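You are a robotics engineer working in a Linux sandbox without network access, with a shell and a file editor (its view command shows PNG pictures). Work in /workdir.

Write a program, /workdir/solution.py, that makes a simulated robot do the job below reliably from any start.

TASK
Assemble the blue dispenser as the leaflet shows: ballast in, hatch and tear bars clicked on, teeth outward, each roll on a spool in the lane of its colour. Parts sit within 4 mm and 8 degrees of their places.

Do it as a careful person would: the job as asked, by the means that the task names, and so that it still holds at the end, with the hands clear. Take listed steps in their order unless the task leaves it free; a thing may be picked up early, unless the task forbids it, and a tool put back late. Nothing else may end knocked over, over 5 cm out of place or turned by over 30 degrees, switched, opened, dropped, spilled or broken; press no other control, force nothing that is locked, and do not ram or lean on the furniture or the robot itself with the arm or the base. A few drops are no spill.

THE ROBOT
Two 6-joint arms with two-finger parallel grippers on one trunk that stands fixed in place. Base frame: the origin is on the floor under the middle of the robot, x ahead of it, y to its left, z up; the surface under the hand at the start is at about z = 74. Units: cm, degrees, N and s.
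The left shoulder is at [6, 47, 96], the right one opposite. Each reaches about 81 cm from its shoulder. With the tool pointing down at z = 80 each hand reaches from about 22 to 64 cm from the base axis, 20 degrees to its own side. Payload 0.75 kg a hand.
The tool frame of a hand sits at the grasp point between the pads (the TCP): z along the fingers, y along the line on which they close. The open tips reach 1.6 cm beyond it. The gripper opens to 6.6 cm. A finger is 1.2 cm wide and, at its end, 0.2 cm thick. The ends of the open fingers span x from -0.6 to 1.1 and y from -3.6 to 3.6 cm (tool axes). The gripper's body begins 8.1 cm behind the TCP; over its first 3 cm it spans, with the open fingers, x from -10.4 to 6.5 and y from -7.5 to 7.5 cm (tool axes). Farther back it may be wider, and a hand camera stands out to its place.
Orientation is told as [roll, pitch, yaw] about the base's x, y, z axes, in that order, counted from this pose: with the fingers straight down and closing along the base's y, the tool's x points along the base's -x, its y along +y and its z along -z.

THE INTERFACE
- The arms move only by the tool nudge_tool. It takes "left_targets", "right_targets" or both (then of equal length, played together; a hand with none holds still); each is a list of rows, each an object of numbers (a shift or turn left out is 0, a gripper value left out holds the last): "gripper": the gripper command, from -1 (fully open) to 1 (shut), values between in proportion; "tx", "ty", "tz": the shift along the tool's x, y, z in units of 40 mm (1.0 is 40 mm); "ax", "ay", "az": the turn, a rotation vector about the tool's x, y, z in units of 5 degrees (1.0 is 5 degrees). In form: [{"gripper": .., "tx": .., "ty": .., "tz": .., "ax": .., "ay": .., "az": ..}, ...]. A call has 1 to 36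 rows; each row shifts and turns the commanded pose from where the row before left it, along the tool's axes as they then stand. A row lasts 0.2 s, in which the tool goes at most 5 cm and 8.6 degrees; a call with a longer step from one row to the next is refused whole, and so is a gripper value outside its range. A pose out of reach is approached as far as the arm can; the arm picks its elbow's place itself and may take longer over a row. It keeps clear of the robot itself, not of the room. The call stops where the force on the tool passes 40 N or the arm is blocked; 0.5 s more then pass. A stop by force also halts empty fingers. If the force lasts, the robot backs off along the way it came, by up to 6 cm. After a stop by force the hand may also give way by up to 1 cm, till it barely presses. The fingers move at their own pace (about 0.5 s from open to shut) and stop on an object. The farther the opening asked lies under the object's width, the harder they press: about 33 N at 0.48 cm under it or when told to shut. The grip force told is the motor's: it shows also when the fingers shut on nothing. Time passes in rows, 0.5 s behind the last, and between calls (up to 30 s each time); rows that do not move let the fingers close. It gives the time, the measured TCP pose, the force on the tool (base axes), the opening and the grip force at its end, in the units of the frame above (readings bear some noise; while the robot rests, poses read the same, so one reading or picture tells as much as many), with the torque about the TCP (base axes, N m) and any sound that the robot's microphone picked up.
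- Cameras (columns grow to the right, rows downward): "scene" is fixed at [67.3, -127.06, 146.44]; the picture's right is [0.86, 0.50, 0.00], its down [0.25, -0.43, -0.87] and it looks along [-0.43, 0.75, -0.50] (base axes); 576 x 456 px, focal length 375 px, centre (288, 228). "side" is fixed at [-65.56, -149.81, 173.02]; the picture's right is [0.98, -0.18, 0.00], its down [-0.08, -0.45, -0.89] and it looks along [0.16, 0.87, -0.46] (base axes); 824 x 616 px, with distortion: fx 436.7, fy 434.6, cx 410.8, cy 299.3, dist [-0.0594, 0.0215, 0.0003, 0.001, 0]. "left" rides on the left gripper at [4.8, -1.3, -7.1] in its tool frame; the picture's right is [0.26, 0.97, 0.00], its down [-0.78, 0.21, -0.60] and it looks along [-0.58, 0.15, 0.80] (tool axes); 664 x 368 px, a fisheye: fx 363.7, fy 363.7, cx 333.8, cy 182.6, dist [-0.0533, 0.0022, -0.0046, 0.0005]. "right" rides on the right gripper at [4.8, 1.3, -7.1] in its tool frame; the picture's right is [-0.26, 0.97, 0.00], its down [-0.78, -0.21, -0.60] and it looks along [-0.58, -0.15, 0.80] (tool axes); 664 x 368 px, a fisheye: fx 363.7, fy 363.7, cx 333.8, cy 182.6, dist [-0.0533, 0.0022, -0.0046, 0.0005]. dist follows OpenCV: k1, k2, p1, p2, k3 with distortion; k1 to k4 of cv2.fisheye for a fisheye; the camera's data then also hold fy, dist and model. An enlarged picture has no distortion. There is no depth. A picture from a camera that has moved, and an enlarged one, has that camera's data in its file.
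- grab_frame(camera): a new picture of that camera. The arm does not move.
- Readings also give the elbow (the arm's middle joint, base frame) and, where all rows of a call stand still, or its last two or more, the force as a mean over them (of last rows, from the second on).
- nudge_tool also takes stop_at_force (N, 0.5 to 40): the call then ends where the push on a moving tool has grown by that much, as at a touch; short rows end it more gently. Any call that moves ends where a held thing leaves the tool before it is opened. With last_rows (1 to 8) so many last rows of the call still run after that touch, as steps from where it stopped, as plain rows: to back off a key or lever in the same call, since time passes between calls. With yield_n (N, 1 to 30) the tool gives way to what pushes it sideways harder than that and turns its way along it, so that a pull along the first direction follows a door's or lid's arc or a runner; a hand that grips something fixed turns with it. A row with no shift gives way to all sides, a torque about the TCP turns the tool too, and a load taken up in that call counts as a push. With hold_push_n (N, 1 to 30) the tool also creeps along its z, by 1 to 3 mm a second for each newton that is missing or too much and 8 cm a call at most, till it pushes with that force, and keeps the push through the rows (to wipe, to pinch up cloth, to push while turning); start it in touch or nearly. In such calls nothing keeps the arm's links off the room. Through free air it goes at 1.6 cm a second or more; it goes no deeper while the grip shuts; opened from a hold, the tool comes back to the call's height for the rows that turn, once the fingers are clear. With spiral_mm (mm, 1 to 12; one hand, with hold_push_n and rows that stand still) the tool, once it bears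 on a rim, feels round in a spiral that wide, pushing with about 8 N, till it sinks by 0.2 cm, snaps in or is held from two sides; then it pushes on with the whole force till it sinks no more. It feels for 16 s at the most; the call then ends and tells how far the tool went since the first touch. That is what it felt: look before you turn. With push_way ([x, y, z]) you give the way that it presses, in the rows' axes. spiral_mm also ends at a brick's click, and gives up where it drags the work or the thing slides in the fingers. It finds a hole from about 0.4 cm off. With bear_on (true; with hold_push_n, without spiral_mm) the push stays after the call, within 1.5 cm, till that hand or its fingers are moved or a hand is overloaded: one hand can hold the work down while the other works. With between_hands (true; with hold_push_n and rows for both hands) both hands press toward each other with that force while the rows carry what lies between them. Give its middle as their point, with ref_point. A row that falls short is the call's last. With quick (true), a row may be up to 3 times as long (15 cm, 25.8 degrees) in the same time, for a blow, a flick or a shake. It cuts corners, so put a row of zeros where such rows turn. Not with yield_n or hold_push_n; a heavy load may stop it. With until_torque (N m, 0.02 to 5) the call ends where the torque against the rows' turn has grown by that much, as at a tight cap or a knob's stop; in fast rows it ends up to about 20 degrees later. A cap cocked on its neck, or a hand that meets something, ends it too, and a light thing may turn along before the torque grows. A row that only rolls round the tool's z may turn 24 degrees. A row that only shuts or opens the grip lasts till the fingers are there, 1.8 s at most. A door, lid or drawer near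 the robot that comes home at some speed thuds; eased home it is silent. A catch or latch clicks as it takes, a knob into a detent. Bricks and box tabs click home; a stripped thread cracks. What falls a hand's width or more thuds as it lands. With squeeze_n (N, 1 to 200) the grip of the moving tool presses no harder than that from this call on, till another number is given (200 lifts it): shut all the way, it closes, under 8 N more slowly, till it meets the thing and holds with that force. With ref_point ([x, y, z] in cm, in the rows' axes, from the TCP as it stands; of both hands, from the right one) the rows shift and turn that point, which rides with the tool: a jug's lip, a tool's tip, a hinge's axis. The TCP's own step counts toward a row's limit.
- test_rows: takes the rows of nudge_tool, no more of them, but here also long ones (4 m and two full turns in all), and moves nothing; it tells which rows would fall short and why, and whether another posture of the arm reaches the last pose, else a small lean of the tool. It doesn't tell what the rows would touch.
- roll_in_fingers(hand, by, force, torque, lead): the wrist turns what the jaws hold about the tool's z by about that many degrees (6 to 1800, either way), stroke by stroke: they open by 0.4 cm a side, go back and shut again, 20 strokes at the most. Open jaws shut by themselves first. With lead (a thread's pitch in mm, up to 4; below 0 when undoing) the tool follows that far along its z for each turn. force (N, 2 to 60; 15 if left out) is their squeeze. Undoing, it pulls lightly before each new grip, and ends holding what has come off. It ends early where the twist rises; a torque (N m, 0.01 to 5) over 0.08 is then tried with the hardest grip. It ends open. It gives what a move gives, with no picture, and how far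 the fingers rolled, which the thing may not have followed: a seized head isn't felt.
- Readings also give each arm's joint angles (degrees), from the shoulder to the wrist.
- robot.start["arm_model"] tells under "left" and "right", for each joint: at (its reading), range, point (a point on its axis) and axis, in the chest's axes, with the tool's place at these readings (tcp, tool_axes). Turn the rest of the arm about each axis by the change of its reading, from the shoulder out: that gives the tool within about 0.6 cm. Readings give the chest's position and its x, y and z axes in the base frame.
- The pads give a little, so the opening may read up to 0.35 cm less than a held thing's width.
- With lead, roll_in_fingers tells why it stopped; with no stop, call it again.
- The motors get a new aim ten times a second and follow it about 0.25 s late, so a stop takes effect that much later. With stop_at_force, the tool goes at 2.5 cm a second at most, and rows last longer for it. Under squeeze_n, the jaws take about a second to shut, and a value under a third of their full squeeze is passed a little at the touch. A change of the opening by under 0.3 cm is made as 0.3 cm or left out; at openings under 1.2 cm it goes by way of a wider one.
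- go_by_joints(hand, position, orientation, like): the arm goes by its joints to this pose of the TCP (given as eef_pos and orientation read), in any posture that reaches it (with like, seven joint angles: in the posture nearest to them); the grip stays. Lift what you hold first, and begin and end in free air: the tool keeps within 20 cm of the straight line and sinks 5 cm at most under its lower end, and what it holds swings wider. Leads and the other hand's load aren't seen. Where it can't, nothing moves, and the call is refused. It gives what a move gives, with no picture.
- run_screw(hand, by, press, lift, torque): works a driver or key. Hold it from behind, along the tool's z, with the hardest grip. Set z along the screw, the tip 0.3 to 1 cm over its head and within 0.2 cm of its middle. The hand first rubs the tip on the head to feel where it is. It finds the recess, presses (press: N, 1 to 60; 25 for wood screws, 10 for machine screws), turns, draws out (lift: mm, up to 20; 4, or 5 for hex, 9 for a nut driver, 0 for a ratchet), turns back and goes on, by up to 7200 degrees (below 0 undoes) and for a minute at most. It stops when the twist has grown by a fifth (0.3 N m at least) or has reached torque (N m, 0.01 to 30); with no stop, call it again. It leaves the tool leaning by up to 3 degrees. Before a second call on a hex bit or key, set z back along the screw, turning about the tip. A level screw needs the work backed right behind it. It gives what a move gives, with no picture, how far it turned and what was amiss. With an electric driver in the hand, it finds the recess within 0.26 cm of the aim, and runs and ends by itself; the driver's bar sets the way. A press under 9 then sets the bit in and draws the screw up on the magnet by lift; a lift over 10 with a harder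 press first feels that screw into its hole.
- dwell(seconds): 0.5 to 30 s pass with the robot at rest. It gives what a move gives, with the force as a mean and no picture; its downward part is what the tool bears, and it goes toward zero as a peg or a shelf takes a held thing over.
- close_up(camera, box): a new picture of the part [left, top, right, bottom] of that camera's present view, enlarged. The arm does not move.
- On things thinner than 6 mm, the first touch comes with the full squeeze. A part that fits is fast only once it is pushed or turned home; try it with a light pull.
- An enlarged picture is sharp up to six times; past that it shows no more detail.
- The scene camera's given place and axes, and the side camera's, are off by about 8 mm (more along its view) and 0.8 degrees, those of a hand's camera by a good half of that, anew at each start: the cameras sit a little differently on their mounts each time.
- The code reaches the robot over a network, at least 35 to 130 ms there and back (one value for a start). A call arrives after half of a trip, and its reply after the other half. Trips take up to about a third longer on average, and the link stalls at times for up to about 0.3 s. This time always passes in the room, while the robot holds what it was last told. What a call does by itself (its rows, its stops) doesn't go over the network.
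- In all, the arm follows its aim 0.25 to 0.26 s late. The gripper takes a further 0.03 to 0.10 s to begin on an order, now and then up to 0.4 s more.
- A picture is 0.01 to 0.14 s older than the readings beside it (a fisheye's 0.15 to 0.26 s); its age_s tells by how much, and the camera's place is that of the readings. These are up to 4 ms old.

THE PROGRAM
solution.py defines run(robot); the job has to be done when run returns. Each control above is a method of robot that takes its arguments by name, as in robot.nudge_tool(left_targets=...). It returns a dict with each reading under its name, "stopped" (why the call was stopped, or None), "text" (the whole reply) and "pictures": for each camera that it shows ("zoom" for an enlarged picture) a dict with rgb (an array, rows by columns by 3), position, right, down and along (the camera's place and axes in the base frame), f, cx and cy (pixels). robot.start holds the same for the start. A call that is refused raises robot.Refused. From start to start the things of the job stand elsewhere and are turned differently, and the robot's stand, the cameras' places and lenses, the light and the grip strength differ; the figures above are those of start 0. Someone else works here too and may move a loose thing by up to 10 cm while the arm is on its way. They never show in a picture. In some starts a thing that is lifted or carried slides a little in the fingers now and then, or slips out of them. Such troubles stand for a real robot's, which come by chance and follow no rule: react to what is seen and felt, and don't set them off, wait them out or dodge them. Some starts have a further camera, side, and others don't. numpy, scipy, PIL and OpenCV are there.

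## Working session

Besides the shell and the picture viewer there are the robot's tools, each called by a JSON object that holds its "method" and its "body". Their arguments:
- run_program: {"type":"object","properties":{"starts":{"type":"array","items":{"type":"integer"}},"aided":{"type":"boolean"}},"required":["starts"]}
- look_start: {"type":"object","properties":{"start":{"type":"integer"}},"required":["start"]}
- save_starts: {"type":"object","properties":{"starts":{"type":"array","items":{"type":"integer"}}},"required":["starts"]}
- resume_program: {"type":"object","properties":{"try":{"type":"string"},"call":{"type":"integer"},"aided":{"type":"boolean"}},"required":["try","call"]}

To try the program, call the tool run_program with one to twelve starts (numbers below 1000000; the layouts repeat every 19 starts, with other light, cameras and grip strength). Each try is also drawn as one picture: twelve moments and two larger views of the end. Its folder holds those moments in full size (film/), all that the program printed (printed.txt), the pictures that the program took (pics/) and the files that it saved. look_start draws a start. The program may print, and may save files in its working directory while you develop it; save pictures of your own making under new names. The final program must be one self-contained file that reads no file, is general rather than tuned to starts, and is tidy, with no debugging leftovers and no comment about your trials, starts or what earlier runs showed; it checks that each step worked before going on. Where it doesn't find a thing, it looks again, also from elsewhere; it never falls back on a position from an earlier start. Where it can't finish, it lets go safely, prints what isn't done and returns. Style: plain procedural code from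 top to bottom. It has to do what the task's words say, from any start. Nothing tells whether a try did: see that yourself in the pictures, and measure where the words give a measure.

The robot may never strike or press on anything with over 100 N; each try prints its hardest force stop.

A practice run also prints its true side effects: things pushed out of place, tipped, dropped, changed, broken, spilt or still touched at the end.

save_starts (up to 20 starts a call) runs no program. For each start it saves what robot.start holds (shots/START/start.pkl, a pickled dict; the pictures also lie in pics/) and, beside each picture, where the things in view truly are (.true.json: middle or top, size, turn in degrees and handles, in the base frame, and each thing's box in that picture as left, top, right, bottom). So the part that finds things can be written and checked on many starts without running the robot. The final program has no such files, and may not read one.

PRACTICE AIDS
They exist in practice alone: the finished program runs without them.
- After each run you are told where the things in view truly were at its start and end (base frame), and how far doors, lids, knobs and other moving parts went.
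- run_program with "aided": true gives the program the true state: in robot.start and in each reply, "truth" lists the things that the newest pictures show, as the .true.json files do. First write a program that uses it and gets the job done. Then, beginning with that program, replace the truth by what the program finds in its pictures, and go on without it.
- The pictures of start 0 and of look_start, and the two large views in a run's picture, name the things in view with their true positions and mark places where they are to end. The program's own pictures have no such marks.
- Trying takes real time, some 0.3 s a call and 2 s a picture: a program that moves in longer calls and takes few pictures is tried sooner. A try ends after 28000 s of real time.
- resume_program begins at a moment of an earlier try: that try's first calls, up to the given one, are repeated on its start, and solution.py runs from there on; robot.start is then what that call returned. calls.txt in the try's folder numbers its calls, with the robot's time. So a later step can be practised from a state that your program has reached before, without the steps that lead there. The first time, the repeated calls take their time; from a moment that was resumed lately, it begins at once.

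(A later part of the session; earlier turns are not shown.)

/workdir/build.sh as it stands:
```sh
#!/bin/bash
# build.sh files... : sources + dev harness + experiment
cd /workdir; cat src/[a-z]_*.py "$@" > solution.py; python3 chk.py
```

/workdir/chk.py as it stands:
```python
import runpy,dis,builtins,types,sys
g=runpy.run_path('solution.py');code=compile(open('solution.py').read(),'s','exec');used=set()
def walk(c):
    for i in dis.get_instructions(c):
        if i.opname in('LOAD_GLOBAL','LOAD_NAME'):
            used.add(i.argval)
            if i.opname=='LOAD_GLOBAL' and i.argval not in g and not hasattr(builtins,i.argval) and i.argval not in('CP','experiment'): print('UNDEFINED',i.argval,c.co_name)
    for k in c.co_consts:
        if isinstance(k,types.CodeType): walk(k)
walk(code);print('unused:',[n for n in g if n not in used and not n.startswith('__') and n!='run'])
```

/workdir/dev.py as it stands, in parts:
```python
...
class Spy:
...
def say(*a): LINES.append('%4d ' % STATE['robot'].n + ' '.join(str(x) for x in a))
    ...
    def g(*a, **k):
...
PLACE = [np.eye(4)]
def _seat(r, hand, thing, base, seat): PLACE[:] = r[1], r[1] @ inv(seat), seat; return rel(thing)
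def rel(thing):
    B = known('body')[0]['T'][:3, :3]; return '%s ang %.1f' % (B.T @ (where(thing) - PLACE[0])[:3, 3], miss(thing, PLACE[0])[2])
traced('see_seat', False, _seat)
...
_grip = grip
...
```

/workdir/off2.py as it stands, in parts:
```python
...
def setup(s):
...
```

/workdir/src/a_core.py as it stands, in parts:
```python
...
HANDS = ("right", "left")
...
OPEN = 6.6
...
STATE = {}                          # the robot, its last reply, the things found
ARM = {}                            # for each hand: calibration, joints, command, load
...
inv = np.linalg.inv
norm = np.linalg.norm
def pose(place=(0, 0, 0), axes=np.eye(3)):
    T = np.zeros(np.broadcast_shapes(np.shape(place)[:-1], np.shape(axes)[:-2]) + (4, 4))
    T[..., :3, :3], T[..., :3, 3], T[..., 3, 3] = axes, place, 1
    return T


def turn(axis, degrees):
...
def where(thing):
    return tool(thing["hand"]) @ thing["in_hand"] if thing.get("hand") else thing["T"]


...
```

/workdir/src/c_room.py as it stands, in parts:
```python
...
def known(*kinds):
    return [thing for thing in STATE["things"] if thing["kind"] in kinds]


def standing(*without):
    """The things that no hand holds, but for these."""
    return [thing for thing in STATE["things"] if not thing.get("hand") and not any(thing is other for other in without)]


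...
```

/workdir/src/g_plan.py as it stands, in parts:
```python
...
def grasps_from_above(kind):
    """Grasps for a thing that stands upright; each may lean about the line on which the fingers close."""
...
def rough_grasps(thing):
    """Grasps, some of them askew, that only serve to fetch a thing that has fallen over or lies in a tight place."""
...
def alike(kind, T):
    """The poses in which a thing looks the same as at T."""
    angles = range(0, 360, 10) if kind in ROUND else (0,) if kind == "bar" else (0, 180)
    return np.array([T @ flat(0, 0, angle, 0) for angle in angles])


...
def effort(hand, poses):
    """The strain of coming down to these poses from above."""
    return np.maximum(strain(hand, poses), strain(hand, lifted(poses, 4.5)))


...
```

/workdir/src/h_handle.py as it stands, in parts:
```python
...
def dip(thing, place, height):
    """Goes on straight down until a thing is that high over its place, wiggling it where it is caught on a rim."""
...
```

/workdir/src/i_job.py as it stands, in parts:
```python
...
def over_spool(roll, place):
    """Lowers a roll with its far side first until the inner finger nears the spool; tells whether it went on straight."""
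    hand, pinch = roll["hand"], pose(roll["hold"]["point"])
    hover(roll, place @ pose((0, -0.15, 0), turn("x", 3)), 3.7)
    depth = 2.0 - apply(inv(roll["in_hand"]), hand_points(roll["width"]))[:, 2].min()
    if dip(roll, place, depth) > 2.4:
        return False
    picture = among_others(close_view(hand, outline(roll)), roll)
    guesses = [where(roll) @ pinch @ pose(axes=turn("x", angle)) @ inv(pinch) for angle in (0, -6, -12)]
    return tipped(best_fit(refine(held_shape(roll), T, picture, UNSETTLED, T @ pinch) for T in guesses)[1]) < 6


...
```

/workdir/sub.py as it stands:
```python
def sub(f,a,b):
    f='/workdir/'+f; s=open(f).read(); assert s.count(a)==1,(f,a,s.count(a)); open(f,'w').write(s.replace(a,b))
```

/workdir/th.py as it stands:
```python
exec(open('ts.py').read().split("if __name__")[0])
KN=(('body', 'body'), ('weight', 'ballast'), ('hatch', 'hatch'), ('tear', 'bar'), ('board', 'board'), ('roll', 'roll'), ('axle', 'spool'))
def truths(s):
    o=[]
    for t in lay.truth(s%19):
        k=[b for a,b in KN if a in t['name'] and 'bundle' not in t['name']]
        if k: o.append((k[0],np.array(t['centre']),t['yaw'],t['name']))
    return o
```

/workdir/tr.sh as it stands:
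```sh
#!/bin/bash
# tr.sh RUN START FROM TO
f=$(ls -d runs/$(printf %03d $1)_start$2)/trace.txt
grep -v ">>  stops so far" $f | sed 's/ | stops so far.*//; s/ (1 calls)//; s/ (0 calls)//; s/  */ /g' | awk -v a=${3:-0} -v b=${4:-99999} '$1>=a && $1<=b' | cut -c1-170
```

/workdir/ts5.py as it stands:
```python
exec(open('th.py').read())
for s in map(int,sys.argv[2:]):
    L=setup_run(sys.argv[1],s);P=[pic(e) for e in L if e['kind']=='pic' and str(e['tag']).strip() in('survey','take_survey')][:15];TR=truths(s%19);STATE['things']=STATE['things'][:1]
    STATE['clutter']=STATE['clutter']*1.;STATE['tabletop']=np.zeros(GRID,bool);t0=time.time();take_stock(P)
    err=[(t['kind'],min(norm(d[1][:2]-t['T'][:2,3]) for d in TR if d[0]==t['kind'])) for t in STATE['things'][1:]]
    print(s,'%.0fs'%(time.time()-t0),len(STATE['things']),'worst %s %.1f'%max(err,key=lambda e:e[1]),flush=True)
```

```bash
cd /workdir && ./tr.sh 26 7 | grep -v "settle\|fit reel\|fit body" | cut -c1-200 | head -90
```

```text
 521 CHECKPOINT
 521 recover
 521 take_survey .
 552 inspect roll .
 557 inspect roll [52.3 21.79] -> [('roll', array([52.7, 21.1, 79. , 25. , 1.2, 39.4]), np.True_)] (5 calls)
 557 inspect spool .
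 561 inspect spool [52.3 21.79] -> [('spool', array([52.5, 21.8, 77.3, 12.6, 0.7, 39.9]), np.True_)] (4 calls)
 561 take_stock body[53,5] reel[57,5] reel[57,11] board[41,21] hatch[48,5] ballast[48,5] bar[44,-1] bar[44,5] bar[44,10] roll[53,21] spool[53,22] (9 calls)
 561 CHECKPOINT
 561 ===== fit_roll real 1883 clock 1238.4
 561 stand_spool spool
 561 plan (16.82 (5.23 left w1.6/t1! 5) put down [32. 1. 76.2])
 561 take spool (5.23 left w1.6/t1! 5)
 563 fit spool q=0.74 [-0.16 0. 0.01 -0.26 0.31 0.08]
 570 seize 1.48 (7 calls)
 572 fit spool q=0.76 [-0.01 -0.01 -0.01 0.48 1.37 0. ]
 572 fit spool q=0.76 [-0.01 0.02 -0.01 0.8 1.37 -0.04]
 572 plan (9.25 (0 left w1.6/t3! None) put down [32. 1. 76.2])
 572 put_down spool [32. 1. 76.2]
 575 fit spool q=0.70 [ 0. 0. 0. -0.23 0.03 0.01]
 575 fit spool q=0.70 [ 0. 0.02 0. 0.57 0.03 -0.05]
 577 press 3/10 [ 0.07 32.14 76.2 ] ang 0.7 F [-2.3, 2.5, 8.6]
 578 press 1/6 [ 0.06 32.14 76.2 ] ang 0.7 F [-2.6, 1.8, 5.6]
 578 let_go spool 1.60
 580 plan (0.81 (0.41 left w1.6/t0 0) place 12)
 580 take spool (0.41 left w1.6/t0 0)
 582 fit spool q=0.73 [ 0.01 -0.02 -0.04 -0.05 -0.04 0. ]
 587 seize 1.48 (5 calls)
 589 fit spool q=0.72 [ 0.06 0.02 -0.05 0.88 0.02 0. ]
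 589 plan (-7.59 (0 left w1.6/t1 None) place 47)
 589 peek spool board [-0. 10. 2.7] 1.30
 591 fit board q=0.78 [ 0.23 -0.32 -0.02 0.04 -0.06 -0.09]
 593 fit spool q=0.70 [-0. 0.02 -0. 0.74 -0.18 0.03]
 598 dip 0.59: [-17.95 32.27 77.33] ang 0.4
 599 press 3/9 [-17.84 32.34 76.64] ang 0.3 F [1.2, -0.5, 9.6]
 600 press 1/8 [-17.84 32.33 76.64] ang 0.3 F [2.2, -2.1, 7.2]
 600 let_go spool 1.40
 603 fit spool q=0.69 [ 0.1 -0.07 0.01 -0.19 0.01 -0. ]
 603 slip_on roll
 603 plan (0.97 (0.56 left w1.5/t0 2) place 0)
 603 take roll (0.56 left w1.5/t0 2)
 606 fit roll q=0.19 [-0.11 -0.25 -0.23 3.88 0.08 -0.66]
 606 fit roll q=0.27 [-0.97 0.78 0.05 -0.55 0.59 2.16]
 606 !! take the roll is not where it was
 606 !! slip_on the roll is not where it was
 606 CHECKPOINT
 606 recover
 606 take_survey .
 637 inspect roll .
 642 inspect roll [51.92 21.65] -> [('roll', array([ 52.2, 21.9, 76.7, 0.1, -0. , 140. ]), np.True_)] (5 calls)
 642 take_stock body[53,5] reel[57,5] reel[57,11] board[42,20] hatch[48,5] ballast[48,5] bar[44,-1] bar[44,5] bar[44,10] spool[32,19] roll[52,22] (5 calls)
 642 slip_on roll
 642 plan (0.81 (0.41 left w1.5/t0 33) place 0)
 642 take roll (0.41 left w1.5/t0 33)
 644 fit roll q=0.94 [-0.01 -0.02 0.01 -0.16 -0.07 -0. ]
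 648 seize 1.48 (4 calls)
 650 fit pinched roll q=0.95 [ 0.23 0. -0.01 -0.12 -0.08 1.24]
 650 plan (-7.59 (0 left w1.5/t1 None) place 0)
 650 peek roll spool [0. 0. 0.] 3.50
 652 fit spool q=0.67 [ 0.02 0.11 -0.05 -0.05 0.09 0. ]
 654 fit pinched roll q=0.97 [ 0.01 0. 0.02 -0.14 0.32 1.16]
 654 over_spool roll [31.8 18.9 76.7]
 660 wiggle [-18.03 32.37 78.43] ang 2.8
 660 dip 1.88: [-18.03 32.37 78.43] ang 2.8 (2 calls)
 661 fit pinched roll q=0.95 [ 0.08 -0.02 0.1 -9.41 -1.44 -0.73]
 661 fit pinched roll q=0.95 [ 0.08 -0.03 0.1 -3.42 -1.4 -0.81]
 661 fit pinched roll q=0.95 [ 0.08 -0.04 0.09 2.57 -1.36 -0.89]
 663 fit pinched roll q=0.95 [ 0.01 0.01 -0.19 -1.72 0.68 0.84]
 663 plan (-7.59 (0 left w1.5/t2 None) place 21)
 663 peek roll spool [0. 0. 0.] 3.50
 665 fit spool q=0.86 [-0.2 0.02 0.01 -0.06 -0.01 0. ]
 667 fit pinched roll q=0.98 [ 0.02 0.01 -0.01 -1.5 -0.16 1.17]
 667 over_spool roll [31.6 18.9 76.7]
 671 dip 2.10: [-17.86 32.44 78.85] ang 2.7
 672 fit pinched roll q=0.97 [ 0.03 -0. 0. -0.09 -0.06 -0.29]
 672 fit pinched roll q=0.97 [ 0.02 -0. 0. 5.91 -0.04 -0.24]
 672 fit pinched roll q=0.97 [ 0.03 -0. -0. 11.9 -0.02 -0.3 ]
 672 let_go roll 1.20
 675 push_home roll spool .
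 675 fit roll q=0.92 [ 0.27 -0.12 0.03 -0.19 -0. -0. ]
 675 fit roll q=0.92 [ 0.27 -0.12 -0.66 -0.19 0.01 -0.02]
 675 fit roll q=0.67 [ 0.24 0. -1.12 -0.05 -0.01 4.41]
 675 fit roll q=0.26 [ 0.05 -0. -0.02 -0.56 -0.77 0. ]
 675 fit roll q=0.28 [-0. 0.04 0.04 -0.92 -0.29 -0. ]
 675 fit roll q=0.92 [ 0.27 -0.12 -1.77 -0.19 -0. -0.01]
 675 fit spool q=0.83 [ 0.14 -0.04 0. -0.2 -0.09 -0. ]
 675 plan (16.03 (0.41 left w1.9/t0 0) pass ([40.1 -0.3 90.9] [0. 0. 0.] w3.0/t90))
 675 take reel (0.41 left w1.9/t0 0)
 681 seize 1.91 (4 calls)
 683 fit pinched reel q=0.80 [ 0.03 0.03 -0.03 -0.78 0.28 0.18]
```

```bash
cd /workdir && python3 - <<'E'
from sub import sub
sub('src/i_job.py','''    if dip(roll, place, depth) > 2.4:
''','''    if dip(roll, place, 2.35) > 3.3 or dip(roll, place, depth) > 2.4:
''')
sub('dev.py',"def rel(thing):","def _peek(r, thing, base, seat, h): PLACE[:] = r, r @ inv(seat), seat; return rel(thing)\ntraced('peek', False, _peek)\ndef rel(thing):")
sub('dev.py',"B = known('body')[0]['T'][:3, :3]; return","B = (PLACE[0] if thing['kind'] == 'roll' else known('body')[0]['T'])[:3, :3]; return")
E
cat > t9.py <<'E'
exec(open('off2.py').read().split("if __name__")[0])
# how often does a 10 cm shift make a thing unreachable?
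import collections
rng=np.random.default_rng(1);bad=[];n=0
for s in range(19):
    setup(s)
    for t in standing():
        if t['kind'] in('body','board'): continue
        n+=8
        for a in range(0,360,45):
            T=pose(turn('z',a)@(8,0,0))@t['T']
            P=alike(t['kind'],T)
            if not any(np.isfinite(effort(h,P@g['G'])).any() for h in HANDS for g in grasps_from_above(t['kind'])):
                tt=dict(t,T=T);R=rough_grasps(tt)[::3];G=np.array([g['G'] for g in R])
                ok=sum(np.isfinite(effort(h,p@G)).sum() for h in HANDS for p in P[::1 if len(P)<3 else 2])
                bad.append((s,t['kind'],T[:2,3].round(0).tolist(),int(ok)))
print(n,len(bad),sum(b[3]<5 for b in bad));print([b for b in bad if b[3]<5])
E
python3 t9.py
```

```text
1672 40 21
[(1, 'roll', [79.0, 22.0], 0), (1, 'roll', [77.0, 17.0], 0), (2, 'spool', [73.0, 15.0], 0), (2, 'spool', [71.0, 9.0], 0), (2, 'roll', [81.0, -35.0], 0), (4, 'hatch', [74.0, -10.0], 0), (4, 'hatch', [71.0, -4.0], 0), (4, 'hatch', [66.0, -2.0], 2), (5, 'bar', [77.0, -31.0], 0), (8, 'roll', [78.0, 20.0], 0), (8, 'roll', [76.0, 14.0], 0), (9, 'bar', [68.0, -8.0], 0), (9, 'bar', [65.0, -2.0], 0), (11, 'spool', [70.0, -9.0], 0), (11, 'spool', [68.0, -3.0], 0), (12, 'hatch', [77.0, -19.0], 0), (12, 'hatch', [75.0, -13.0], 0), (15, 'spool', [65.0, 0.0], 0), (17, 'hatch', [72.0, 7.0], 0), (17, 'hatch', [69.0, 1.0], 0), (17, 'ballast', [75.0, -23.0], 4)]
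```

```bash
cd /workdir && python3 - <<'E' > inj.py
exec(open('th.py').read())
print('BODIES =',[[t[1][:2].round(1).tolist() for t in truths(s) if t[0]=='body'][0]+[t[1][:2].round(1).tolist() for t in truths(s) if t[0]=='board'][0] for s in range(19)])
print('''
# drops on purpose, to practise the recovery: (kind, parts seated so far, phase)
def layout():
    if 'layout' not in STATE: STATE['layout'] = int(norm(np.array(BODIES) - np.r_[known('body')[0]['T'][:2, 3], known('board')[0]['T'][:2, 3]], axis=1).argmin())
    return STATE['layout']
def due(hand, phase):
    t = ARM[hand]['holds']
    if not t: return False
    key = (t['kind'], sum('seat' in x for x in STATE['things']), phase)
    if key in DROPS.get(layout(), ()) and key not in STATE.setdefault('dropped', []):
        STATE['dropped'].append(key); return True
def drop(hand):
    say('DROP', STATE['dropped'][-1], where(ARM[hand]['holds'])[:3, 3]); _grip(hand, min(OPEN, ARM[hand]['opening'] + 0.9)); _grip(hand, 0); say('DROP FAILED')
_slide = slide
def slide(hand, T, *a, **k):
    r = _slide(hand, T, *a, **k)
    if due(hand, {'take': 'lift', 'line_up': 'over', 'over_spool': 'over', 'stand_spool': 'over'}.get(TAG[-1].split(' ')[0])): drop(hand)
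    return r
_follow = follow
def follow(hand, path, *a, **k):
    if len(path) > 5 and TAG[-1].split(' ')[0] in ('line_up', 'peek', 'pass_over', 'put_down') and due(hand, 'carry' if TAG[-1] != 'line_up reel' else 'late'):
        _follow(hand, path[:len(path) // 3], *a, **k); drop(hand)
    return _follow(hand, path, *a, **k)
''')
E
cat > x.py <<'E'
STOP_AT_RECOVER = 7
R7 = ('reel', 7, 'lift')
DROPS = {2: [('bar', 2, 'lift'), R7], 3: [('hatch', 1, 'lift'), R7], 4: [('ballast', 0, 'lift'), R7], 6: [('bar', 4, 'carry'), ('reel', 7, 'carry')],
         7: [('bar', 3, 'lift'), ('reel', 7, 'carry')], 8: [('hatch', 1, 'carry'), ('spool', 7, 'lift'), ('spool', 5, 'lift'), ('spool', 6, 'lift')], 9: [('ballast', 0, 'carry'), ('roll', 7, 'carry')],
         10: [('bar', 4, 'lift'), ('reel', 5, 'lift')], 12: [('spool', 7, 'carry'), ('roll', 7, 'over')], 13: [('bar', 4, 'carry'), ('reel', 6, 'lift')],
         14: [('reel', 7, 'late')], 17: [R7]}
E
./build.sh dev.py inj.py x.py; timeout 500 python3 ts5.py 25 0 4 11
```

```text
unused: ['STOP_AT_RECOVER']
0 30s 13 worst roll 1.1
4 28s 13 worst bar 0.3
11 28s 13 worst bar 0.7
```

{"method": "run_program", "body": {"starts": [21,22,23,25,26,27,28,29,31,32,33,36], "aided": true}}

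```text
start 21: the program ran to its end; ended at 1555 s after 670 calls; force stops 0; side effects: none; picture: runs/027_start21/film.png
truly, at the start (base frame, cm): blue dispenser body middle [50.1, -2.2, 78.6], turned -97.0 degrees; axle spool middle [45.2, 15.3, 76.7], turned 89.0 degrees; cream stay tape roll middle [73.4, -35.3, 75.5], turned -127.0 degrees; axle spool middle [55.2, 15.0, 76.7], turned 89.0 degrees; purple stay tape roll middle [56.6, 27.5, 75.5], turned 81.0 degrees; axle spool middle [65.2, 14.8, 76.7], turned 89.0 degrees; red stay tape roll middle [40.2, 29.2, 75.5], turned 120.0 degrees; iron ballast weight middle [59.1, -20.6, 75.0], turned -99.0 degrees; steel tear bar middle [50.2, -18.9, 74.5], turned 128.0 degrees; steel tear bar middle [52.0, -31.3, 74.5], turned 127.0 degrees; steel tear bar middle [48.1, -43.7, 74.5], turned 169.0 degrees; black ballast hatch middle [41.0, -22.1, 74.9], turned 101.0 degrees; spool board middle [55.2, 15.0, 74.6], turned -91.0 degrees
truly, at the end (base frame, cm): blue dispenser body middle [50.0, -2.3, 78.6], turned -97.0 degrees; axle spool middle [54.4, 2.9, 81.2], turned -7.0 degrees; cream stay tape roll middle [54.4, 3.1, 81.0], turned 173.0 degrees; axle spool middle [53.7, -2.6, 81.2], turned -6.0 degrees; purple stay tape roll middle [53.7, -2.6, 81.1], turned -6.0 degrees; axle spool middle [53.0, -8.3, 81.2], turned 173.0 degrees; red stay tape roll middle [53.0, -8.4, 81.0], turned 172.0 degrees; iron ballast weight middle [44.7, -1.5, 76.4], turned -97.0 degrees; steel tear bar middle [39.7, -6.7, 81.8], turned -97.0 degrees; steel tear bar middle [40.3, -1.1, 81.8], turned -97.0 degrees; steel tear bar middle [41.0, 4.4, 81.8], turned -96.0 degrees; black ballast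 hatch middle [44.7, -1.6, 78.5], turned -97.0 degrees; long partition middle [43.8, -64.0, 76.8], turned -90.0 degrees; long partition middle [48.3, -64.0, 76.8], turned -90.0 degrees; short partition middle [52.8, -64.0, 76.8], turned -90.0 degrees; slotted partition stand middle [52.8, -64.0, 75.0], turned -90.0 degrees
Looking again, as the hatch is not where it was.
Looking again, as the bar slipped out of the fingers.
Looking again, as the bar is not where it was.
Looking again, as the roll does not slide down its spool.
Looking again, as the reel slipped out of the fingers.
seated 8 calls 670 real 2849

start 22: the program ran to its end; ended at 1697 s after 810 calls; force stops 0; side effects: none; picture: runs/027_start22/film.png
truly, at the start (base frame, cm): blue dispenser body middle [47.0, -9.1, 78.6], turned -78.0 degrees; axle spool middle [36.9, 5.8, 76.7], turned 101.0 degrees; cream stay tape roll middle [51.2, -31.2, 75.5], turned -36.0 degrees; axle spool middle [46.8, 7.7, 76.7], turned 101.0 degrees; purple stay tape roll middle [55.9, 21.9, 75.5], turned 83.0 degrees; axle spool middle [56.6, 9.5, 76.7], turned 101.0 degrees; red stay tape roll middle [31.2, 18.3, 75.5], turned 97.0 degrees; iron ballast weight middle [31.6, -11.7, 75.0], turned 83.0 degrees; steel tear bar middle [40.0, -34.3, 74.5], turned -16.0 degrees; steel tear bar middle [62.9, -24.5, 74.5], turned 172.0 degrees; steel tear bar middle [33.9, -28.5, 74.5], turned -79.0 degrees; black ballast hatch middle [61.0, -49.5, 74.9], turned 165.0 degrees; spool board middle [46.8, 7.7, 74.6], turned -79.0 degrees
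truly, at the end (base frame, cm): blue dispenser body middle [47.0, -9.1, 78.6], turned -78.0 degrees; axle spool middle [50.7, -8.2, 81.2], turned -168.0 degrees; cream stay tape roll middle [49.5, -2.8, 81.0], turned 12.0 degrees; axle spool middle [49.5, -2.8, 81.2], turned -168.0 degrees; purple stay tape roll middle [50.7, -8.3, 81.1], turned 12.0 degrees; axle spool middle [51.9, -14.0, 81.2], turned -168.0 degrees; red stay tape roll middle [51.9, -14.0, 81.1], turned 12.0 degrees; iron ballast weight middle [41.7, -10.2, 76.4], turned 101.0 degrees; steel tear bar middle [37.5, -11.1, 81.8], turned -78.0 degrees; steel tear bar middle [36.3, -5.6, 81.8], turned -78.0 degrees; steel tear bar middle [38.7, -16.6, 81.8], turned -78.0 degrees; black ballast hatch middle [41.8, -10.2, 78.5], turned -78.0 degrees; long partition middle [48.8, -70.7, 76.8], turned -81.0 degrees; long partition middle [53.2, -70.0, 76.8], turned -81.0 degrees; spool board middle [46.2, 9.3, 74.6], turned -80.0 degrees
Looking again, as the hatch slipped out of the fingers.
Looking again, as the roll does not slide down its spool.
Looking again, as the roll does not slide down its spool.
Looking again, as the reel slipped out of the fingers.
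seated 8 calls 810 real 3007

start 23: the program ran to its end; ended at 724 s after 323 calls; force stops 0; side effects: none; picture: runs/027_start23/film.png
truly, at the start (base frame, cm): blue dispenser body middle [50.7, -0.3, 78.6], turned -99.0 degrees; axle spool middle [43.5, 17.7, 76.7], turned 80.0 degrees; cream stay tape roll middle [52.8, -31.3, 75.5], turned -24.0 degrees; axle spool middle [34.3, 9.2, 76.2], turned -98.0 degrees; purple stay tape roll middle [62.9, 26.4, 75.5], turned 176.0 degrees; axle spool middle [63.3, 14.4, 76.7], turned 80.0 degrees; red stay tape roll middle [40.7, 31.1, 75.5], turned -6.0 degrees; iron ballast weight middle [37.2, -29.5, 75.0], turned 133.0 degrees; steel tear bar middle [37.3, -18.9, 74.5], turned 110.0 degrees; steel tear bar middle [30.6, -17.7, 74.5], turned 82.0 degrees; steel tear bar middle [38.1, -12.2, 74.5], turned -110.0 degrees; black ballast hatch middle [65.5, -9.6, 74.9], turned 79.0 degrees; spool board middle [53.4, 16.1, 74.6], turned -100.0 degrees
truly, at the end (base frame, cm): blue dispenser body middle [50.7, -0.3, 78.6], turned -99.0 degrees; axle spool middle [43.5, 17.7, 76.7], turned 80.0 degrees; cream stay tape roll middle [52.8, -31.3, 75.5], turned -24.0 degrees; axle spool middle [34.3, 9.2, 76.2], turned -98.0 degrees; purple stay tape roll middle [62.9, 26.4, 75.5], turned 176.0 degrees; axle spool middle [63.3, 14.4, 76.7], turned 80.0 degrees; red stay tape roll middle [40.7, 31.1, 75.5], turned -6.0 degrees; iron ballast weight middle [49.4, -44.3, 75.0], turned -2.0 degrees; steel tear bar middle [37.3, -18.9, 74.5], turned 110.0 degrees; steel tear bar middle [30.6, -17.7, 74.5], turned 82.0 degrees; steel tear bar middle [38.1, -12.2, 74.5], turned -110.0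 degrees; black ballast hatch middle [65.5, -9.6, 74.9], turned 79.0 degrees; long partition middle [30.0, -60.0, 76.8], turned -101.0 degrees; long partition middle [34.5, -60.9, 76.8], turned -101.0 degrees; short partition middle [38.9, -61.7, 76.8], turned -101.0 degrees; slotted partition stand middle [38.9, -61.7, 75.0], turned -101.0 degrees
Looking again, as the ballast slipped out of the fingers.
Looking again, as the fingers missed the ballast.
Looking again, as the fingers missed the ballast.
Looking again, as the fingers missed the ballast.
Looking again, as the fingers missed the ballast.
Looking again, as the fingers missed the ballast.
Stopped, as a step failed again and again. Not done: the ballast, the hatch, a tear bar, a tear bar, a tear bar, the roll of lane 1, the roll of lane 2, the roll of lane 3.
seated 0 calls 323 real 1215

start 25: the program ran to its end; ended at 2193 s after 782 calls; force stops 0; side effects: lane roll3 on the floor; picture: runs/027_start25/film.png
truly, at the start (base frame, cm): blue dispenser body middle [56.8, -13.8, 78.6], turned -66.0 degrees; axle spool middle [38.1, 5.2, 76.7], turned 98.0 degrees; cream stay tape roll middle [73.5, -39.4, 75.5], turned 164.0 degrees; axle spool middle [48.0, 6.6, 76.7], turned 98.0 degrees; purple stay tape roll middle [46.0, 19.0, 75.5], turned 11.0 degrees; axle spool middle [58.4, 24.5, 76.2], turned -21.0 degrees; red stay tape roll middle [32.4, 17.1, 75.5], turned -157.0 degrees; iron ballast weight middle [40.9, -29.7, 75.0], turned 47.0 degrees; steel tear bar middle [52.6, -40.9, 74.5], turned -131.0 degrees; steel tear bar middle [39.8, -12.9, 74.5], turned 47.0 degrees; steel tear bar middle [56.7, -49.4, 74.5], turned 131.0 degrees; black ballast hatch middle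 [59.2, -29.8, 74.9], turned 4.0 degrees; spool board middle [48.0, 6.6, 74.6], turned -82.0 degrees
truly, at the end (base frame, cm): blue dispenser body middle [56.6, -13.9, 78.6], turned -66.0 degrees; axle spool middle [57.7, -7.3, 81.2], turned -156.0 degrees; cream stay tape roll middle [57.7, -7.3, 81.0], turned 24.0 degrees; axle spool middle [60.0, -12.4, 81.2], turned -156.0 degrees; purple stay tape roll middle [60.0, -12.3, 81.1], turned -156.0 degrees; axle spool middle [12.2, -15.3, 6.8], turned -32.0 degrees; red stay tape roll middle [-63.5, -31.0, 5.4], turned -2.0 degrees; iron ballast weight middle [51.6, -16.2, 76.4], turned -66.0 degrees; steel tear bar middle [45.4, -12.9, 81.8], turned -66.0 degrees; steel tear bar middle [50.1, -23.0, 81.8], turned -65.0 degrees; steel tear bar middle [47.7, -18.0, 81.8], turned -65.0 degrees; black ballast hatch middle [51.7, -16.1, 78.5], turned -65.0 degrees
Looking again, as the bar slipped out of the fingers.
Looking again, as the bar is not where it was.
Looking again, as the reel slipped out of the fingers.
Looking again, as no roll of this lane's colour is in sight.
Looking again, as no roll of this lane's colour is in sight.
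Looking again, as no roll of this lane's colour is in sight.
Looking again, as no camera gets a view of a place on the table.
Looking again, as no roll of this lane's colour is in sight.
Stopped, as a step failed again and again. Not done: the roll of lane 3.
seated 7 calls 782 real 3834

start 26: the program ran to its end; ended at 1803 s after 807 calls; force stops 0; side effects: none; picture: runs/027_start26/film.png
truly, at the start (base frame, cm): blue dispenser body middle [53.1, 4.9, 78.6], turned -88.0 degrees; axle spool middle [34.7, -3.5, 76.2], turned -179.0 degrees; cream stay tape roll middle [62.8, -37.0, 75.5], turned -34.0 degrees; axle spool middle [41.8, 20.3, 76.7], turned 98.0 degrees; purple stay tape roll middle [56.8, 33.8, 75.5], turned -177.0 degrees; axle spool middle [51.8, 21.7, 76.7], turned 98.0 degrees; red stay tape roll middle [37.7, 34.3, 75.5], turned -28.0 degrees; iron ballast weight middle [44.5, -20.3, 75.0], turned 99.0 degrees; steel tear bar middle [53.9, -10.8, 74.5], turned 103.0 degrees; steel tear bar middle [48.0, -8.8, 74.5], turned -142.0 degrees; steel tear bar middle [31.6, -15.2, 74.5], turned 72.0 degrees; black ballast hatch middle [55.9, -18.4, 74.9], turned -149.0 degrees; spool board middle [41.8, 20.3, 74.6], turned -82.0 degrees
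truly, at the end (base frame, cm): blue dispenser body middle [53.2, 4.9, 78.6], turned -88.0 degrees; axle spool middle [57.1, -0.6, 81.2], turned -178.0 degrees; cream stay tape roll middle [56.7, 10.6, 81.1], turned -178.0 degrees; axle spool middle [57.0, 4.9, 81.2], turned -179.0 degrees; purple stay tape roll middle [57.0, 5.0, 81.1], turned 0.0 degrees; axle spool middle [56.7, 10.6, 81.2], turned 2.0 degrees; red stay tape roll middle [57.2, -0.6, 81.1], turned -178.0 degrees; iron ballast weight middle [47.8, 4.7, 76.4], turned 92.0 degrees; steel tear bar middle [43.5, 4.7, 81.8], turned -88.0 degrees; steel tear bar middle [43.3, 10.3, 81.8], turned -89.0 degrees; steel tear bar middle [43.6, -0.9, 81.8], turned -89.0 degrees; black ballast hatch middle [47.8, 4.8, 78.5], turned -88.0 degrees; long partition middle [40.3, -58.7, 76.8], turned -88.0 degrees; long partition middle [44.8, -58.5, 76.8], turned -88.0 degrees; short partition middle [49.3, -58.4, 76.8], turned -88.0 degrees; spool board middle [41.3, 20.3, 74.6], turned -81.0 degrees
Looking again, as the bar slipped out of the fingers.
Looking again, as no grasp brings the bar to its place.
Looking again, as no grasp brings the bar to its place.
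Looking again, as the bar is not where it was.
Looking again, as the reel slipped out of the fingers.
seated 8 calls 807 real 3312

start 27: the program ran to its end; ended at 958 s after 465 calls; force stops 0; side effects: none; picture: runs/027_start27/film.png
truly, at the start (base frame, cm): blue dispenser body middle [38.7, -7.7, 78.6], turned -100.0 degrees; axle spool middle [35.1, 12.0, 76.7], turned 73.0 degrees; cream stay tape roll middle [50.8, -47.4, 75.5], turned -94.0 degrees; axle spool middle [44.7, 9.0, 76.7], turned 73.0 degrees; purple stay tape roll middle [70.2, 19.7, 75.5], turned 145.0 degrees; axle spool middle [54.2, 6.0, 76.7], turned 73.0 degrees; red stay tape roll middle [43.1, 23.8, 75.5], turned 127.0 degrees; iron ballast weight middle [50.1, -31.1, 75.0], turned 23.0 degrees; steel tear bar middle [52.6, -16.0, 74.5], turned 93.0 degrees; steel tear bar middle [39.7, -41.7, 74.5], turned 85.0 degrees; steel tear bar middle [36.3, -25.0, 74.5], turned -138.0 degrees; black ballast hatch middle [32.7, -37.3, 74.9], turned -98.0 degrees; spool board middle [44.7, 9.0, 74.6], turned -107.0 degrees
truly, at the end (base frame, cm): blue dispenser body middle [38.5, -8.0, 78.6], turned -99.0 degrees; axle spool middle [43.1, -2.9, 81.2], turned 171.0 degrees; cream stay tape roll middle [43.1, -2.9, 81.0], turned 171.0 degrees; axle spool middle [41.4, -14.0, 81.2], turned -8.0 degrees; purple stay tape roll middle [42.2, -8.4, 81.1], turned 171.0 degrees; axle spool middle [42.2, -8.4, 81.2], turned 171.0 degrees; red stay tape roll middle [41.3, -14.0, 81.1], turned -8.0 degrees; iron ballast weight middle [33.3, -7.1, 76.4], turned 81.0 degrees; steel tear bar middle [28.9, -6.5, 81.8], turned -98.0 degrees; steel tear bar middle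 [29.7, -1.0, 81.8], turned -98.0 degrees; steel tear bar middle [28.0, -12.1, 81.8], turned -99.0 degrees; black ballast hatch middle [33.2, -7.2, 78.5], turned -99.0 degrees; long partition middle [24.0, -65.0, 76.8], turned -101.0 degrees; long partition middle [28.4, -65.9, 76.8], turned -101.0 degrees; short partition middle [32.8, -66.8, 76.8], turned -101.0 degrees; slotted partition stand middle [32.8, -66.8, 75.0], turned -101.0 degrees
Looking again, as the hatch slipped out of the fingers.
seated 8 calls 465 real 1807

start 28: the program ran to its end; ended at 689 s after 311 calls; force stops 0; side effects: none; picture: runs/027_start28/film.png
truly, at the start (base frame, cm): blue dispenser body middle [42.9, -0.1, 78.6], turned -83.0 degrees; axle spool middle [28.9, 14.5, 76.7], turned 93.0 degrees; cream stay tape roll middle [51.9, -40.3, 75.5], turned 179.0 degrees; axle spool middle [38.9, 15.1, 76.7], turned 93.0 degrees; purple stay tape roll middle [55.8, 32.3, 75.5], turned 149.0 degrees; axle spool middle [48.9, 15.7, 76.7], turned 93.0 degrees; red stay tape roll middle [29.7, 26.0, 75.5], turned -84.0 degrees; iron ballast weight middle [34.5, -32.2, 75.0], turned -164.0 degrees; steel tear bar middle [60.6, -16.8, 74.5], turned 140.0 degrees; steel tear bar middle [59.7, -7.8, 74.5], turned -27.0 degrees; steel tear bar middle [41.8, -23.7, 74.5], turned 71.0 degrees; black ballast hatch middle [48.6, -19.7, 74.9], turned 105.0 degrees; spool board middle [38.9, 15.1, 74.6], turned -87.0 degrees
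truly, at the end (base frame, cm): blue dispenser body middle [42.9, -0.1, 78.6], turned -83.0 degrees; axle spool middle [28.9, 14.5, 76.7], turned 93.0 degrees; cream stay tape roll middle [51.9, -40.3, 75.5], turned 179.0 degrees; axle spool middle [38.9, 15.1, 76.7], turned 93.0 degrees; purple stay tape roll middle [55.8, 32.3, 75.5], turned 149.0 degrees; axle spool middle [48.9, 15.7, 76.7], turned 93.0 degrees; red stay tape roll middle [29.7, 26.0, 75.5], turned -84.0 degrees; iron ballast weight middle [54.9, -27.7, 75.0], turned 180.0 degrees; steel tear bar middle [60.6, -16.8, 74.5], turned 140.0 degrees; steel tear bar middle [59.7, -7.8, 74.5], turned -27.0 degrees; steel tear bar middle [41.8, -23.7, 74.5], turned 71.0 degrees; black ballast hatch middle [48.6, -19.7, 74.9], turned 105.0 degrees; long partition middle [42.3, -62.7, 76.8], turned -84.0 degrees; long partition middle [46.8, -62.2, 76.8], turned -84.0 degrees; spool board middle [38.9, 15.1, 74.6], turned -87.0 degrees; short partition middle [51.3, -61.7, 76.8], turned -84.0 degrees
Looking again, as the ballast slipped out of the fingers.
Looking again, as the ballast is not where it was.
Looking again, as the fingers missed the ballast.
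Looking again, as the fingers missed the ballast.
Looking again, as the fingers missed the ballast.
Looking again, as the fingers missed the ballast.
Stopped, as a step failed again and again. Not done: the ballast, the hatch, a tear bar, a tear bar, a tear bar, the roll of lane 1, the roll of lane 2, the roll of lane 3.
seated 0 calls 311 real 1188

start 29: the program ran to its end; ended at 1630 s after 744 calls; force stops 0; side effects: none; picture: runs/027_start29/film.png
truly, at the start (base frame, cm): blue dispenser body middle [53.5, 0.6, 78.6], turned 4.0 degrees; axle spool middle [32.9, 19.5, 76.7], turned 88.0 degrees; cream stay tape roll middle [54.7, -34.8, 75.5], turned -169.0 degrees; axle spool middle [31.4, 4.6, 76.2], turned 117.0 degrees; purple stay tape roll middle [50.8, 30.8, 75.5], turned -87.0 degrees; axle spool middle [52.9, 19.0, 76.7], turned 88.0 degrees; red stay tape roll middle [35.7, 34.2, 75.5], turned 121.0 degrees; iron ballast weight middle [35.1, -23.4, 75.0], turned -86.0 degrees; steel tear bar middle [45.9, -16.4, 74.5], turned 89.0 degrees; steel tear bar middle [33.8, -39.0, 74.5], turned -71.0 degrees; steel tear bar middle [27.8, -26.8, 74.5], turned -1.0 degrees; black ballast hatch middle [36.2, -13.0, 74.9], turned 9.0 degrees; spool board middle [42.9, 19.2, 74.6], turned -92.0 degrees
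truly, at the end (base frame, cm): blue dispenser body middle [53.2, 0.3, 78.6], turned 2.0 degrees; axle spool middle [53.3, 4.1, 81.2], turned 93.0 degrees; cream stay tape roll middle [47.3, 3.9, 81.1], turned 92.0 degrees; axle spool middle [33.5, 3.5, 79.1], turned -180.0 degrees; purple stay tape roll middle [53.3, 4.1, 81.0], turned -87.0 degrees; axle spool middle [47.3, 3.8, 81.2], turned -88.0 degrees; red stay tape roll middle [33.6, 3.6, 79.3], turned -180.0 degrees; iron ballast weight middle [53.6, -5.0, 76.4], turned -178.0 degrees; steel tear bar middle [59.3, -9.1, 81.8], turned 2.0 degrees; steel tear bar middle [53.7, -9.4, 81.8], turned 2.0 degrees; steel tear bar middle [48.1, -9.6, 81.8], turned 2.0 degrees; black ballast hatch middle [53.5, -5.0, 78.5], turned 2.0 degrees; long partition middle [35.6, -61.2, 76.8], turned -89.0 degrees; long partition middle [40.1, -61.1, 76.8], turned -89.0 degrees; short partition middle [44.6, -61.1, 76.8], turned -89.0 degrees; slotted partition stand middle [44.6, -61.1, 75.0], turned -89.0 degrees
Looking again, as the bar slipped out of the fingers.
Looking again, as the reel slipped out of the fingers.
Looking again, as a pose is out of the left arm's reach.
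Looking again, as a pose is out of the left arm's reach.
Looking again, as a pose is out of the left arm's reach.
Looking again, as a pose is out of the left arm's reach.
Looking again, as a pose is out of the left arm's reach.
Looking again, as a pose is out of the left arm's reach.
Stopped, as a step failed again and again. Not done: the roll of lane 3.
seated 7 calls 744 real 3057

start 31: the program ran to its end; ended at 1714 s after 653 calls; force stops 0; side effects: lane spool2 on the floor; picture: runs/027_start31/film.png
truly, at the start (base frame, cm): blue dispenser body middle [49.9, -14.9, 78.6], turned -101.0 degrees; axle spool middle [38.1, 3.0, 76.7], turned 101.0 degrees; cream stay tape roll middle [64.9, -47.4, 75.5], turned -23.0 degrees; axle spool middle [34.8, -31.1, 76.2], turned -89.0 degrees; purple stay tape roll middle [66.3, 21.9, 75.5], turned 53.0 degrees; axle spool middle [57.7, 6.9, 76.7], turned 101.0 degrees; red stay tape roll middle [45.0, 19.4, 75.5], turned -7.0 degrees; iron ballast weight middle [50.1, -34.7, 75.0], turned -15.0 degrees; steel tear bar middle [47.4, -41.6, 74.5], turned -50.0 degrees; steel tear bar middle [32.2, -4.5, 74.5], turned 19.0 degrees; steel tear bar middle [33.9, -52.1, 74.5], turned -159.0 degrees; black ballast hatch middle [68.9, -19.0, 74.9], turned 71.0 degrees; spool board middle [47.9, 5.0, 74.6], turned -79.0 degrees
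truly, at the end (base frame, cm): blue dispenser body middle [49.8, -14.9, 78.6], turned -100.0 degrees; axle spool middle [54.5, -10.2, 81.2], turned -10.0 degrees; cream stay tape roll middle [54.4, -10.2, 81.0], turned 170.0 degrees; axle spool middle [-92.4, -147.2, 3.7], turned -23.0 degrees; purple stay tape roll middle [53.5, -15.7, 81.0], turned -11.0 degrees; axle spool middle [53.5, -15.7, 81.2], turned 169.0 degrees; red stay tape roll middle [45.0, 19.4, 75.5], turned -7.0 degrees; iron ballast weight middle [44.6, -13.9, 76.4], turned 80.0 degrees; steel tear bar middle [39.3, -18.7, 81.8], turned -101.0 degrees; steel tear bar middle [41.3, -7.7, 81.8], turned -100.0 degrees; steel tear bar middle [40.3, -13.2, 81.8], turned -100.0 degrees; black ballast hatch middle [44.6, -14.0, 78.5], turned 80.0 degrees; short partition middle [56.0, -72.8, 76.8], turned -93.0 degrees; bundle of white board middle [84.9, -56.8, 76.7], turned -96.0 degrees; short partition middle [51.5, -72.5, 76.8], turned -93.0 degrees; short partition middle [47.0, -72.3, 76.8], turned -93.0 degrees
Looking again, as the spool is not where it was.
Looking again, as the spool is not where it was.
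Looking again, as the roll slipped out of the fingers.
Looking again, as the spool is not where it was.
Looking again, as no spool is in sight.
Looking again, as no grasp brings the spool to its place.
Looking again, as no grasp brings the spool to its place.
Looking again, as no grasp brings the spool to its place.
  File "solution.py", line 2001, in attempt   File "solution.py", line 2126, in recover RuntimeError: too many recoveries
seated 7 calls 653 real 3318

start 32: the program ran to its end; ended at 1922 s after 865 calls; force stops 0; side effects: lane roll3 is still touched; lane spool3 is still touched; picture: runs/027_start32/film.png
truly, at the start (base frame, cm): blue dispenser body middle [47.5, -0.7, 78.6], turned -11.0 degrees; axle spool middle [41.8, 18.0, 76.7], turned 83.0 degrees; cream stay tape roll middle [54.0, -32.4, 75.5], turned 77.0 degrees; axle spool middle [51.7, 16.7, 76.7], turned 83.0 degrees; purple stay tape roll middle [67.1, 29.1, 75.5], turned -161.0 degrees; axle spool middle [61.6, 15.4, 76.7], turned 83.0 degrees; red stay tape roll middle [50.1, 30.4, 75.5], turned -107.0 degrees; iron ballast weight middle [33.4, -6.4, 75.0], turned 76.0 degrees; steel tear bar middle [44.8, -35.9, 74.5], turned -97.0 degrees; steel tear bar middle [64.5, -34.7, 74.5], turned -51.0 degrees; steel tear bar middle [62.5, -42.5, 74.5], turned 93.0 degrees; black ballast hatch middle [39.1, -19.3, 74.9], turned -51.0 degrees; spool board middle [51.7, 16.7, 74.6], turned -97.0 degrees
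truly, at the end (base frame, cm): blue dispenser body middle [47.5, -0.8, 78.6], turned -11.0 degrees; axle spool middle [42.8, 4.0, 81.2], turned 79.0 degrees; cream stay tape roll middle [42.8, 4.0, 81.0], turned 78.0 degrees; axle spool middle [48.4, 2.9, 81.2], turned 79.0 degrees; purple stay tape roll middle [48.4, 2.9, 81.0], turned 79.0 degrees; axle spool middle [53.4, -0.8, 92.3], turned -98.0 degrees; red stay tape roll middle [53.4, -0.8, 92.2], turned -100.0 degrees; iron ballast weight middle [46.5, -6.1, 76.4], turned 169.0 degrees; steel tear bar middle [40.1, -9.2, 81.8], turned -11.0 degrees; steel tear bar middle [51.1, -11.4, 81.8], turned -11.0 degrees; steel tear bar middle [45.6, -10.3, 81.8], turned -11.0 degrees; black ballast hatch middle [46.5, -6.0, 78.5], turned -11.0 degrees; spool board middle [49.9, 16.9, 74.6], turned -98.0 degrees; long partition middle [28.9, -58.3, 76.8], turned -103.0 degrees; long partition middle [33.2, -59.3, 76.8], turned -103.0 degrees; short partition middle [37.6, -60.4, 76.8], turned -103.0 degrees
Looking again, as the bar slipped out of the fingers.
Looking again, as the bar is not where it was.
Looking again, as the roll is not where it was.
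Looking again, as the reel slipped out of the fingers.
Looking again, as the reel does not go in.
Looking again, as a pose is out of the left arm's reach.
Looking again, as a pose is out of the left arm's reach.
Looking again, as a pose is out of the left arm's reach.
  File "solution.py", line 2001, in attempt   File "solution.py", line 2126, in recover RuntimeError: too many recoveries
seated 7 calls 865 real 3768

start 33: the program ran to its end; ended at 2056 s after 801 calls; force stops 0; side effects: none; picture: runs/027_start33/film.png
truly, at the start (base frame, cm): blue dispenser body middle [52.4, 7.1, 78.6], turned -66.0 degrees; axle spool middle [37.8, 24.9, 76.7], turned 91.0 degrees; cream stay tape roll middle [51.9, -26.5, 75.5], turned -59.0 degrees; axle spool middle [47.8, 25.2, 76.7], turned 91.0 degrees; purple stay tape roll middle [41.7, 37.8, 75.5], turned -85.0 degrees; axle spool middle [57.8, 25.4, 76.7], turned 91.0 degrees; red stay tape roll middle [26.8, 36.9, 75.5], turned -139.0 degrees; iron ballast weight middle [38.4, -13.5, 75.0], turned -157.0 degrees; steel tear bar middle [35.9, 1.3, 74.5], turned -79.0 degrees; steel tear bar middle [65.2, -21.7, 74.5], turned -164.0 degrees; steel tear bar middle [35.0, -21.0, 74.5], turned 13.0 degrees; black ballast hatch middle [28.1, 6.8, 74.9], turned -75.0 degrees; spool board middle [47.8, 25.2, 74.6], turned -89.0 degrees
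truly, at the end (base frame, cm): blue dispenser body middle [52.3, 7.1, 78.6], turned -66.0 degrees; axle spool middle [53.5, 13.6, 81.2], turned -156.0 degrees; cream stay tape roll middle [53.5, 13.7, 81.0], turned 24.0 degrees; axle spool middle [55.7, 8.7, 81.2], turned 24.0 degrees; purple stay tape roll middle [55.7, 8.8, 81.0], turned -156.0 degrees; axle spool middle [50.1, 0.4, 82.1], turned -149.0 degrees; red stay tape roll middle [50.1, 0.3, 83.6], turned -125.0 degrees; iron ballast weight middle [47.5, 4.8, 76.4], turned -66.0 degrees; steel tear bar middle [41.1, 8.2, 81.8], turned -66.0 degrees; steel tear bar middle [43.4, 3.1, 81.8], turned -66.0 degrees; steel tear bar middle [45.7, -2.0, 81.8], turned -66.0 degrees; black ballast hatch middle [47.4, 4.9, 78.5], turned -66.0 degrees; long partition middle [42.8, -52.0, 76.8], turned -83.0 degrees; long partition middle [47.3, -51.5, 76.8], turned -83.0 degrees; short partition middle [51.7, -51.0, 76.8], turned -83.0 degrees; slotted partition stand middle [51.7, -51.0, 75.0], turned -83.0 degrees
Looking again, as the reel slipped out of the fingers.
Looking again, as no roll is in sight.
Looking again, as no roll of this lane's colour is in sight.
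Looking again, as no roll of this lane's colour is in sight.
Looking again, as no roll of this lane's colour is in sight.
Looking again, as no roll of this lane's colour is in sight.
Stopped, as a step failed again and again. Not done: the roll of lane 3.
seated 7 calls 801 real 3472

start 36: the program ran to its end; ended at 594 s after 266 calls; force stops 0; side effects: none; picture: runs/027_start36/film.png
truly, at the start (base frame, cm): blue dispenser body middle [44.4, -8.2, 78.6], turned 67.0 degrees; axle spool middle [34.3, 14.1, 76.7], turned 90.0 degrees; cream stay tape roll middle [34.6, -39.5, 75.5], turned 87.0 degrees; axle spool middle [44.3, 14.2, 76.7], turned 90.0 degrees; purple stay tape roll middle [60.9, 27.6, 75.5], turned 112.0 degrees; axle spool middle [54.3, 14.2, 76.7], turned 90.0 degrees; red stay tape roll middle [42.4, 29.7, 75.5], turned -128.0 degrees; iron ballast weight middle [69.4, -28.9, 75.0], turned -36.0 degrees; steel tear bar middle [39.1, -25.7, 74.5], turned 39.0 degrees; steel tear bar middle [52.3, -33.4, 74.5], turned 162.0 degrees; steel tear bar middle [44.2, -39.8, 74.5], turned -169.0 degrees; black ballast hatch middle [63.8, 7.0, 74.9], turned -115.0 degrees; spool board middle [44.3, 14.2, 74.6], turned -90.0 degrees
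truly, at the end (base frame, cm): blue dispenser body middle [44.4, -8.2, 78.6], turned 67.0 degrees; axle spool middle [34.3, 14.1, 76.7], turned 90.0 degrees; cream stay tape roll middle [34.6, -39.5, 75.5], turned 87.0 degrees; axle spool middle [44.3, 14.2, 76.7], turned 90.0 degrees; purple stay tape roll middle [60.9, 27.6, 75.5], turned 112.0 degrees; axle spool middle [54.3, 14.2, 76.7], turned 90.0 degrees; red stay tape roll middle [42.4, 29.7, 75.5], turned -128.0 degrees; iron ballast weight middle [49.3, -10.2, 76.4], turned 67.0 degrees; steel tear bar middle [39.1, -25.7, 74.5], turned 39.0 degrees; steel tear bar middle [52.3, -33.4, 74.5], turned 162.0 degrees; steel tear bar middle [44.2, -39.8, 74.5], turned -169.0 degrees; black ballast hatch middle [63.8, 7.0, 74.9], turned -115.0 degrees; long partition middle [38.0, -63.9, 76.8], turned -92.0 degrees; long partition middle [42.5, -64.1, 76.8], turned -92.0 degrees; short partition middle [47.0, -64.3, 76.8], turned -92.0 degrees; slotted partition stand middle [47.0, -64.3, 75.0], turned -92.0 degrees
Looking again, as no grasp brings the hatch to its place.
Looking again, as no grasp brings the hatch to its place.
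Looking again, as no grasp brings the hatch to its place.
Looking again, as no grasp brings the hatch to its place.
Looking again, as no grasp brings the hatch to its place.
Looking again, as no grasp brings the hatch to its place.
Stopped, as a step failed again and again. Not done: the hatch, a tear bar, a tear bar, a tear bar, the roll of lane 1, the roll of lane 2, the roll of lane 3.
seated 1 calls 266 real 977
```

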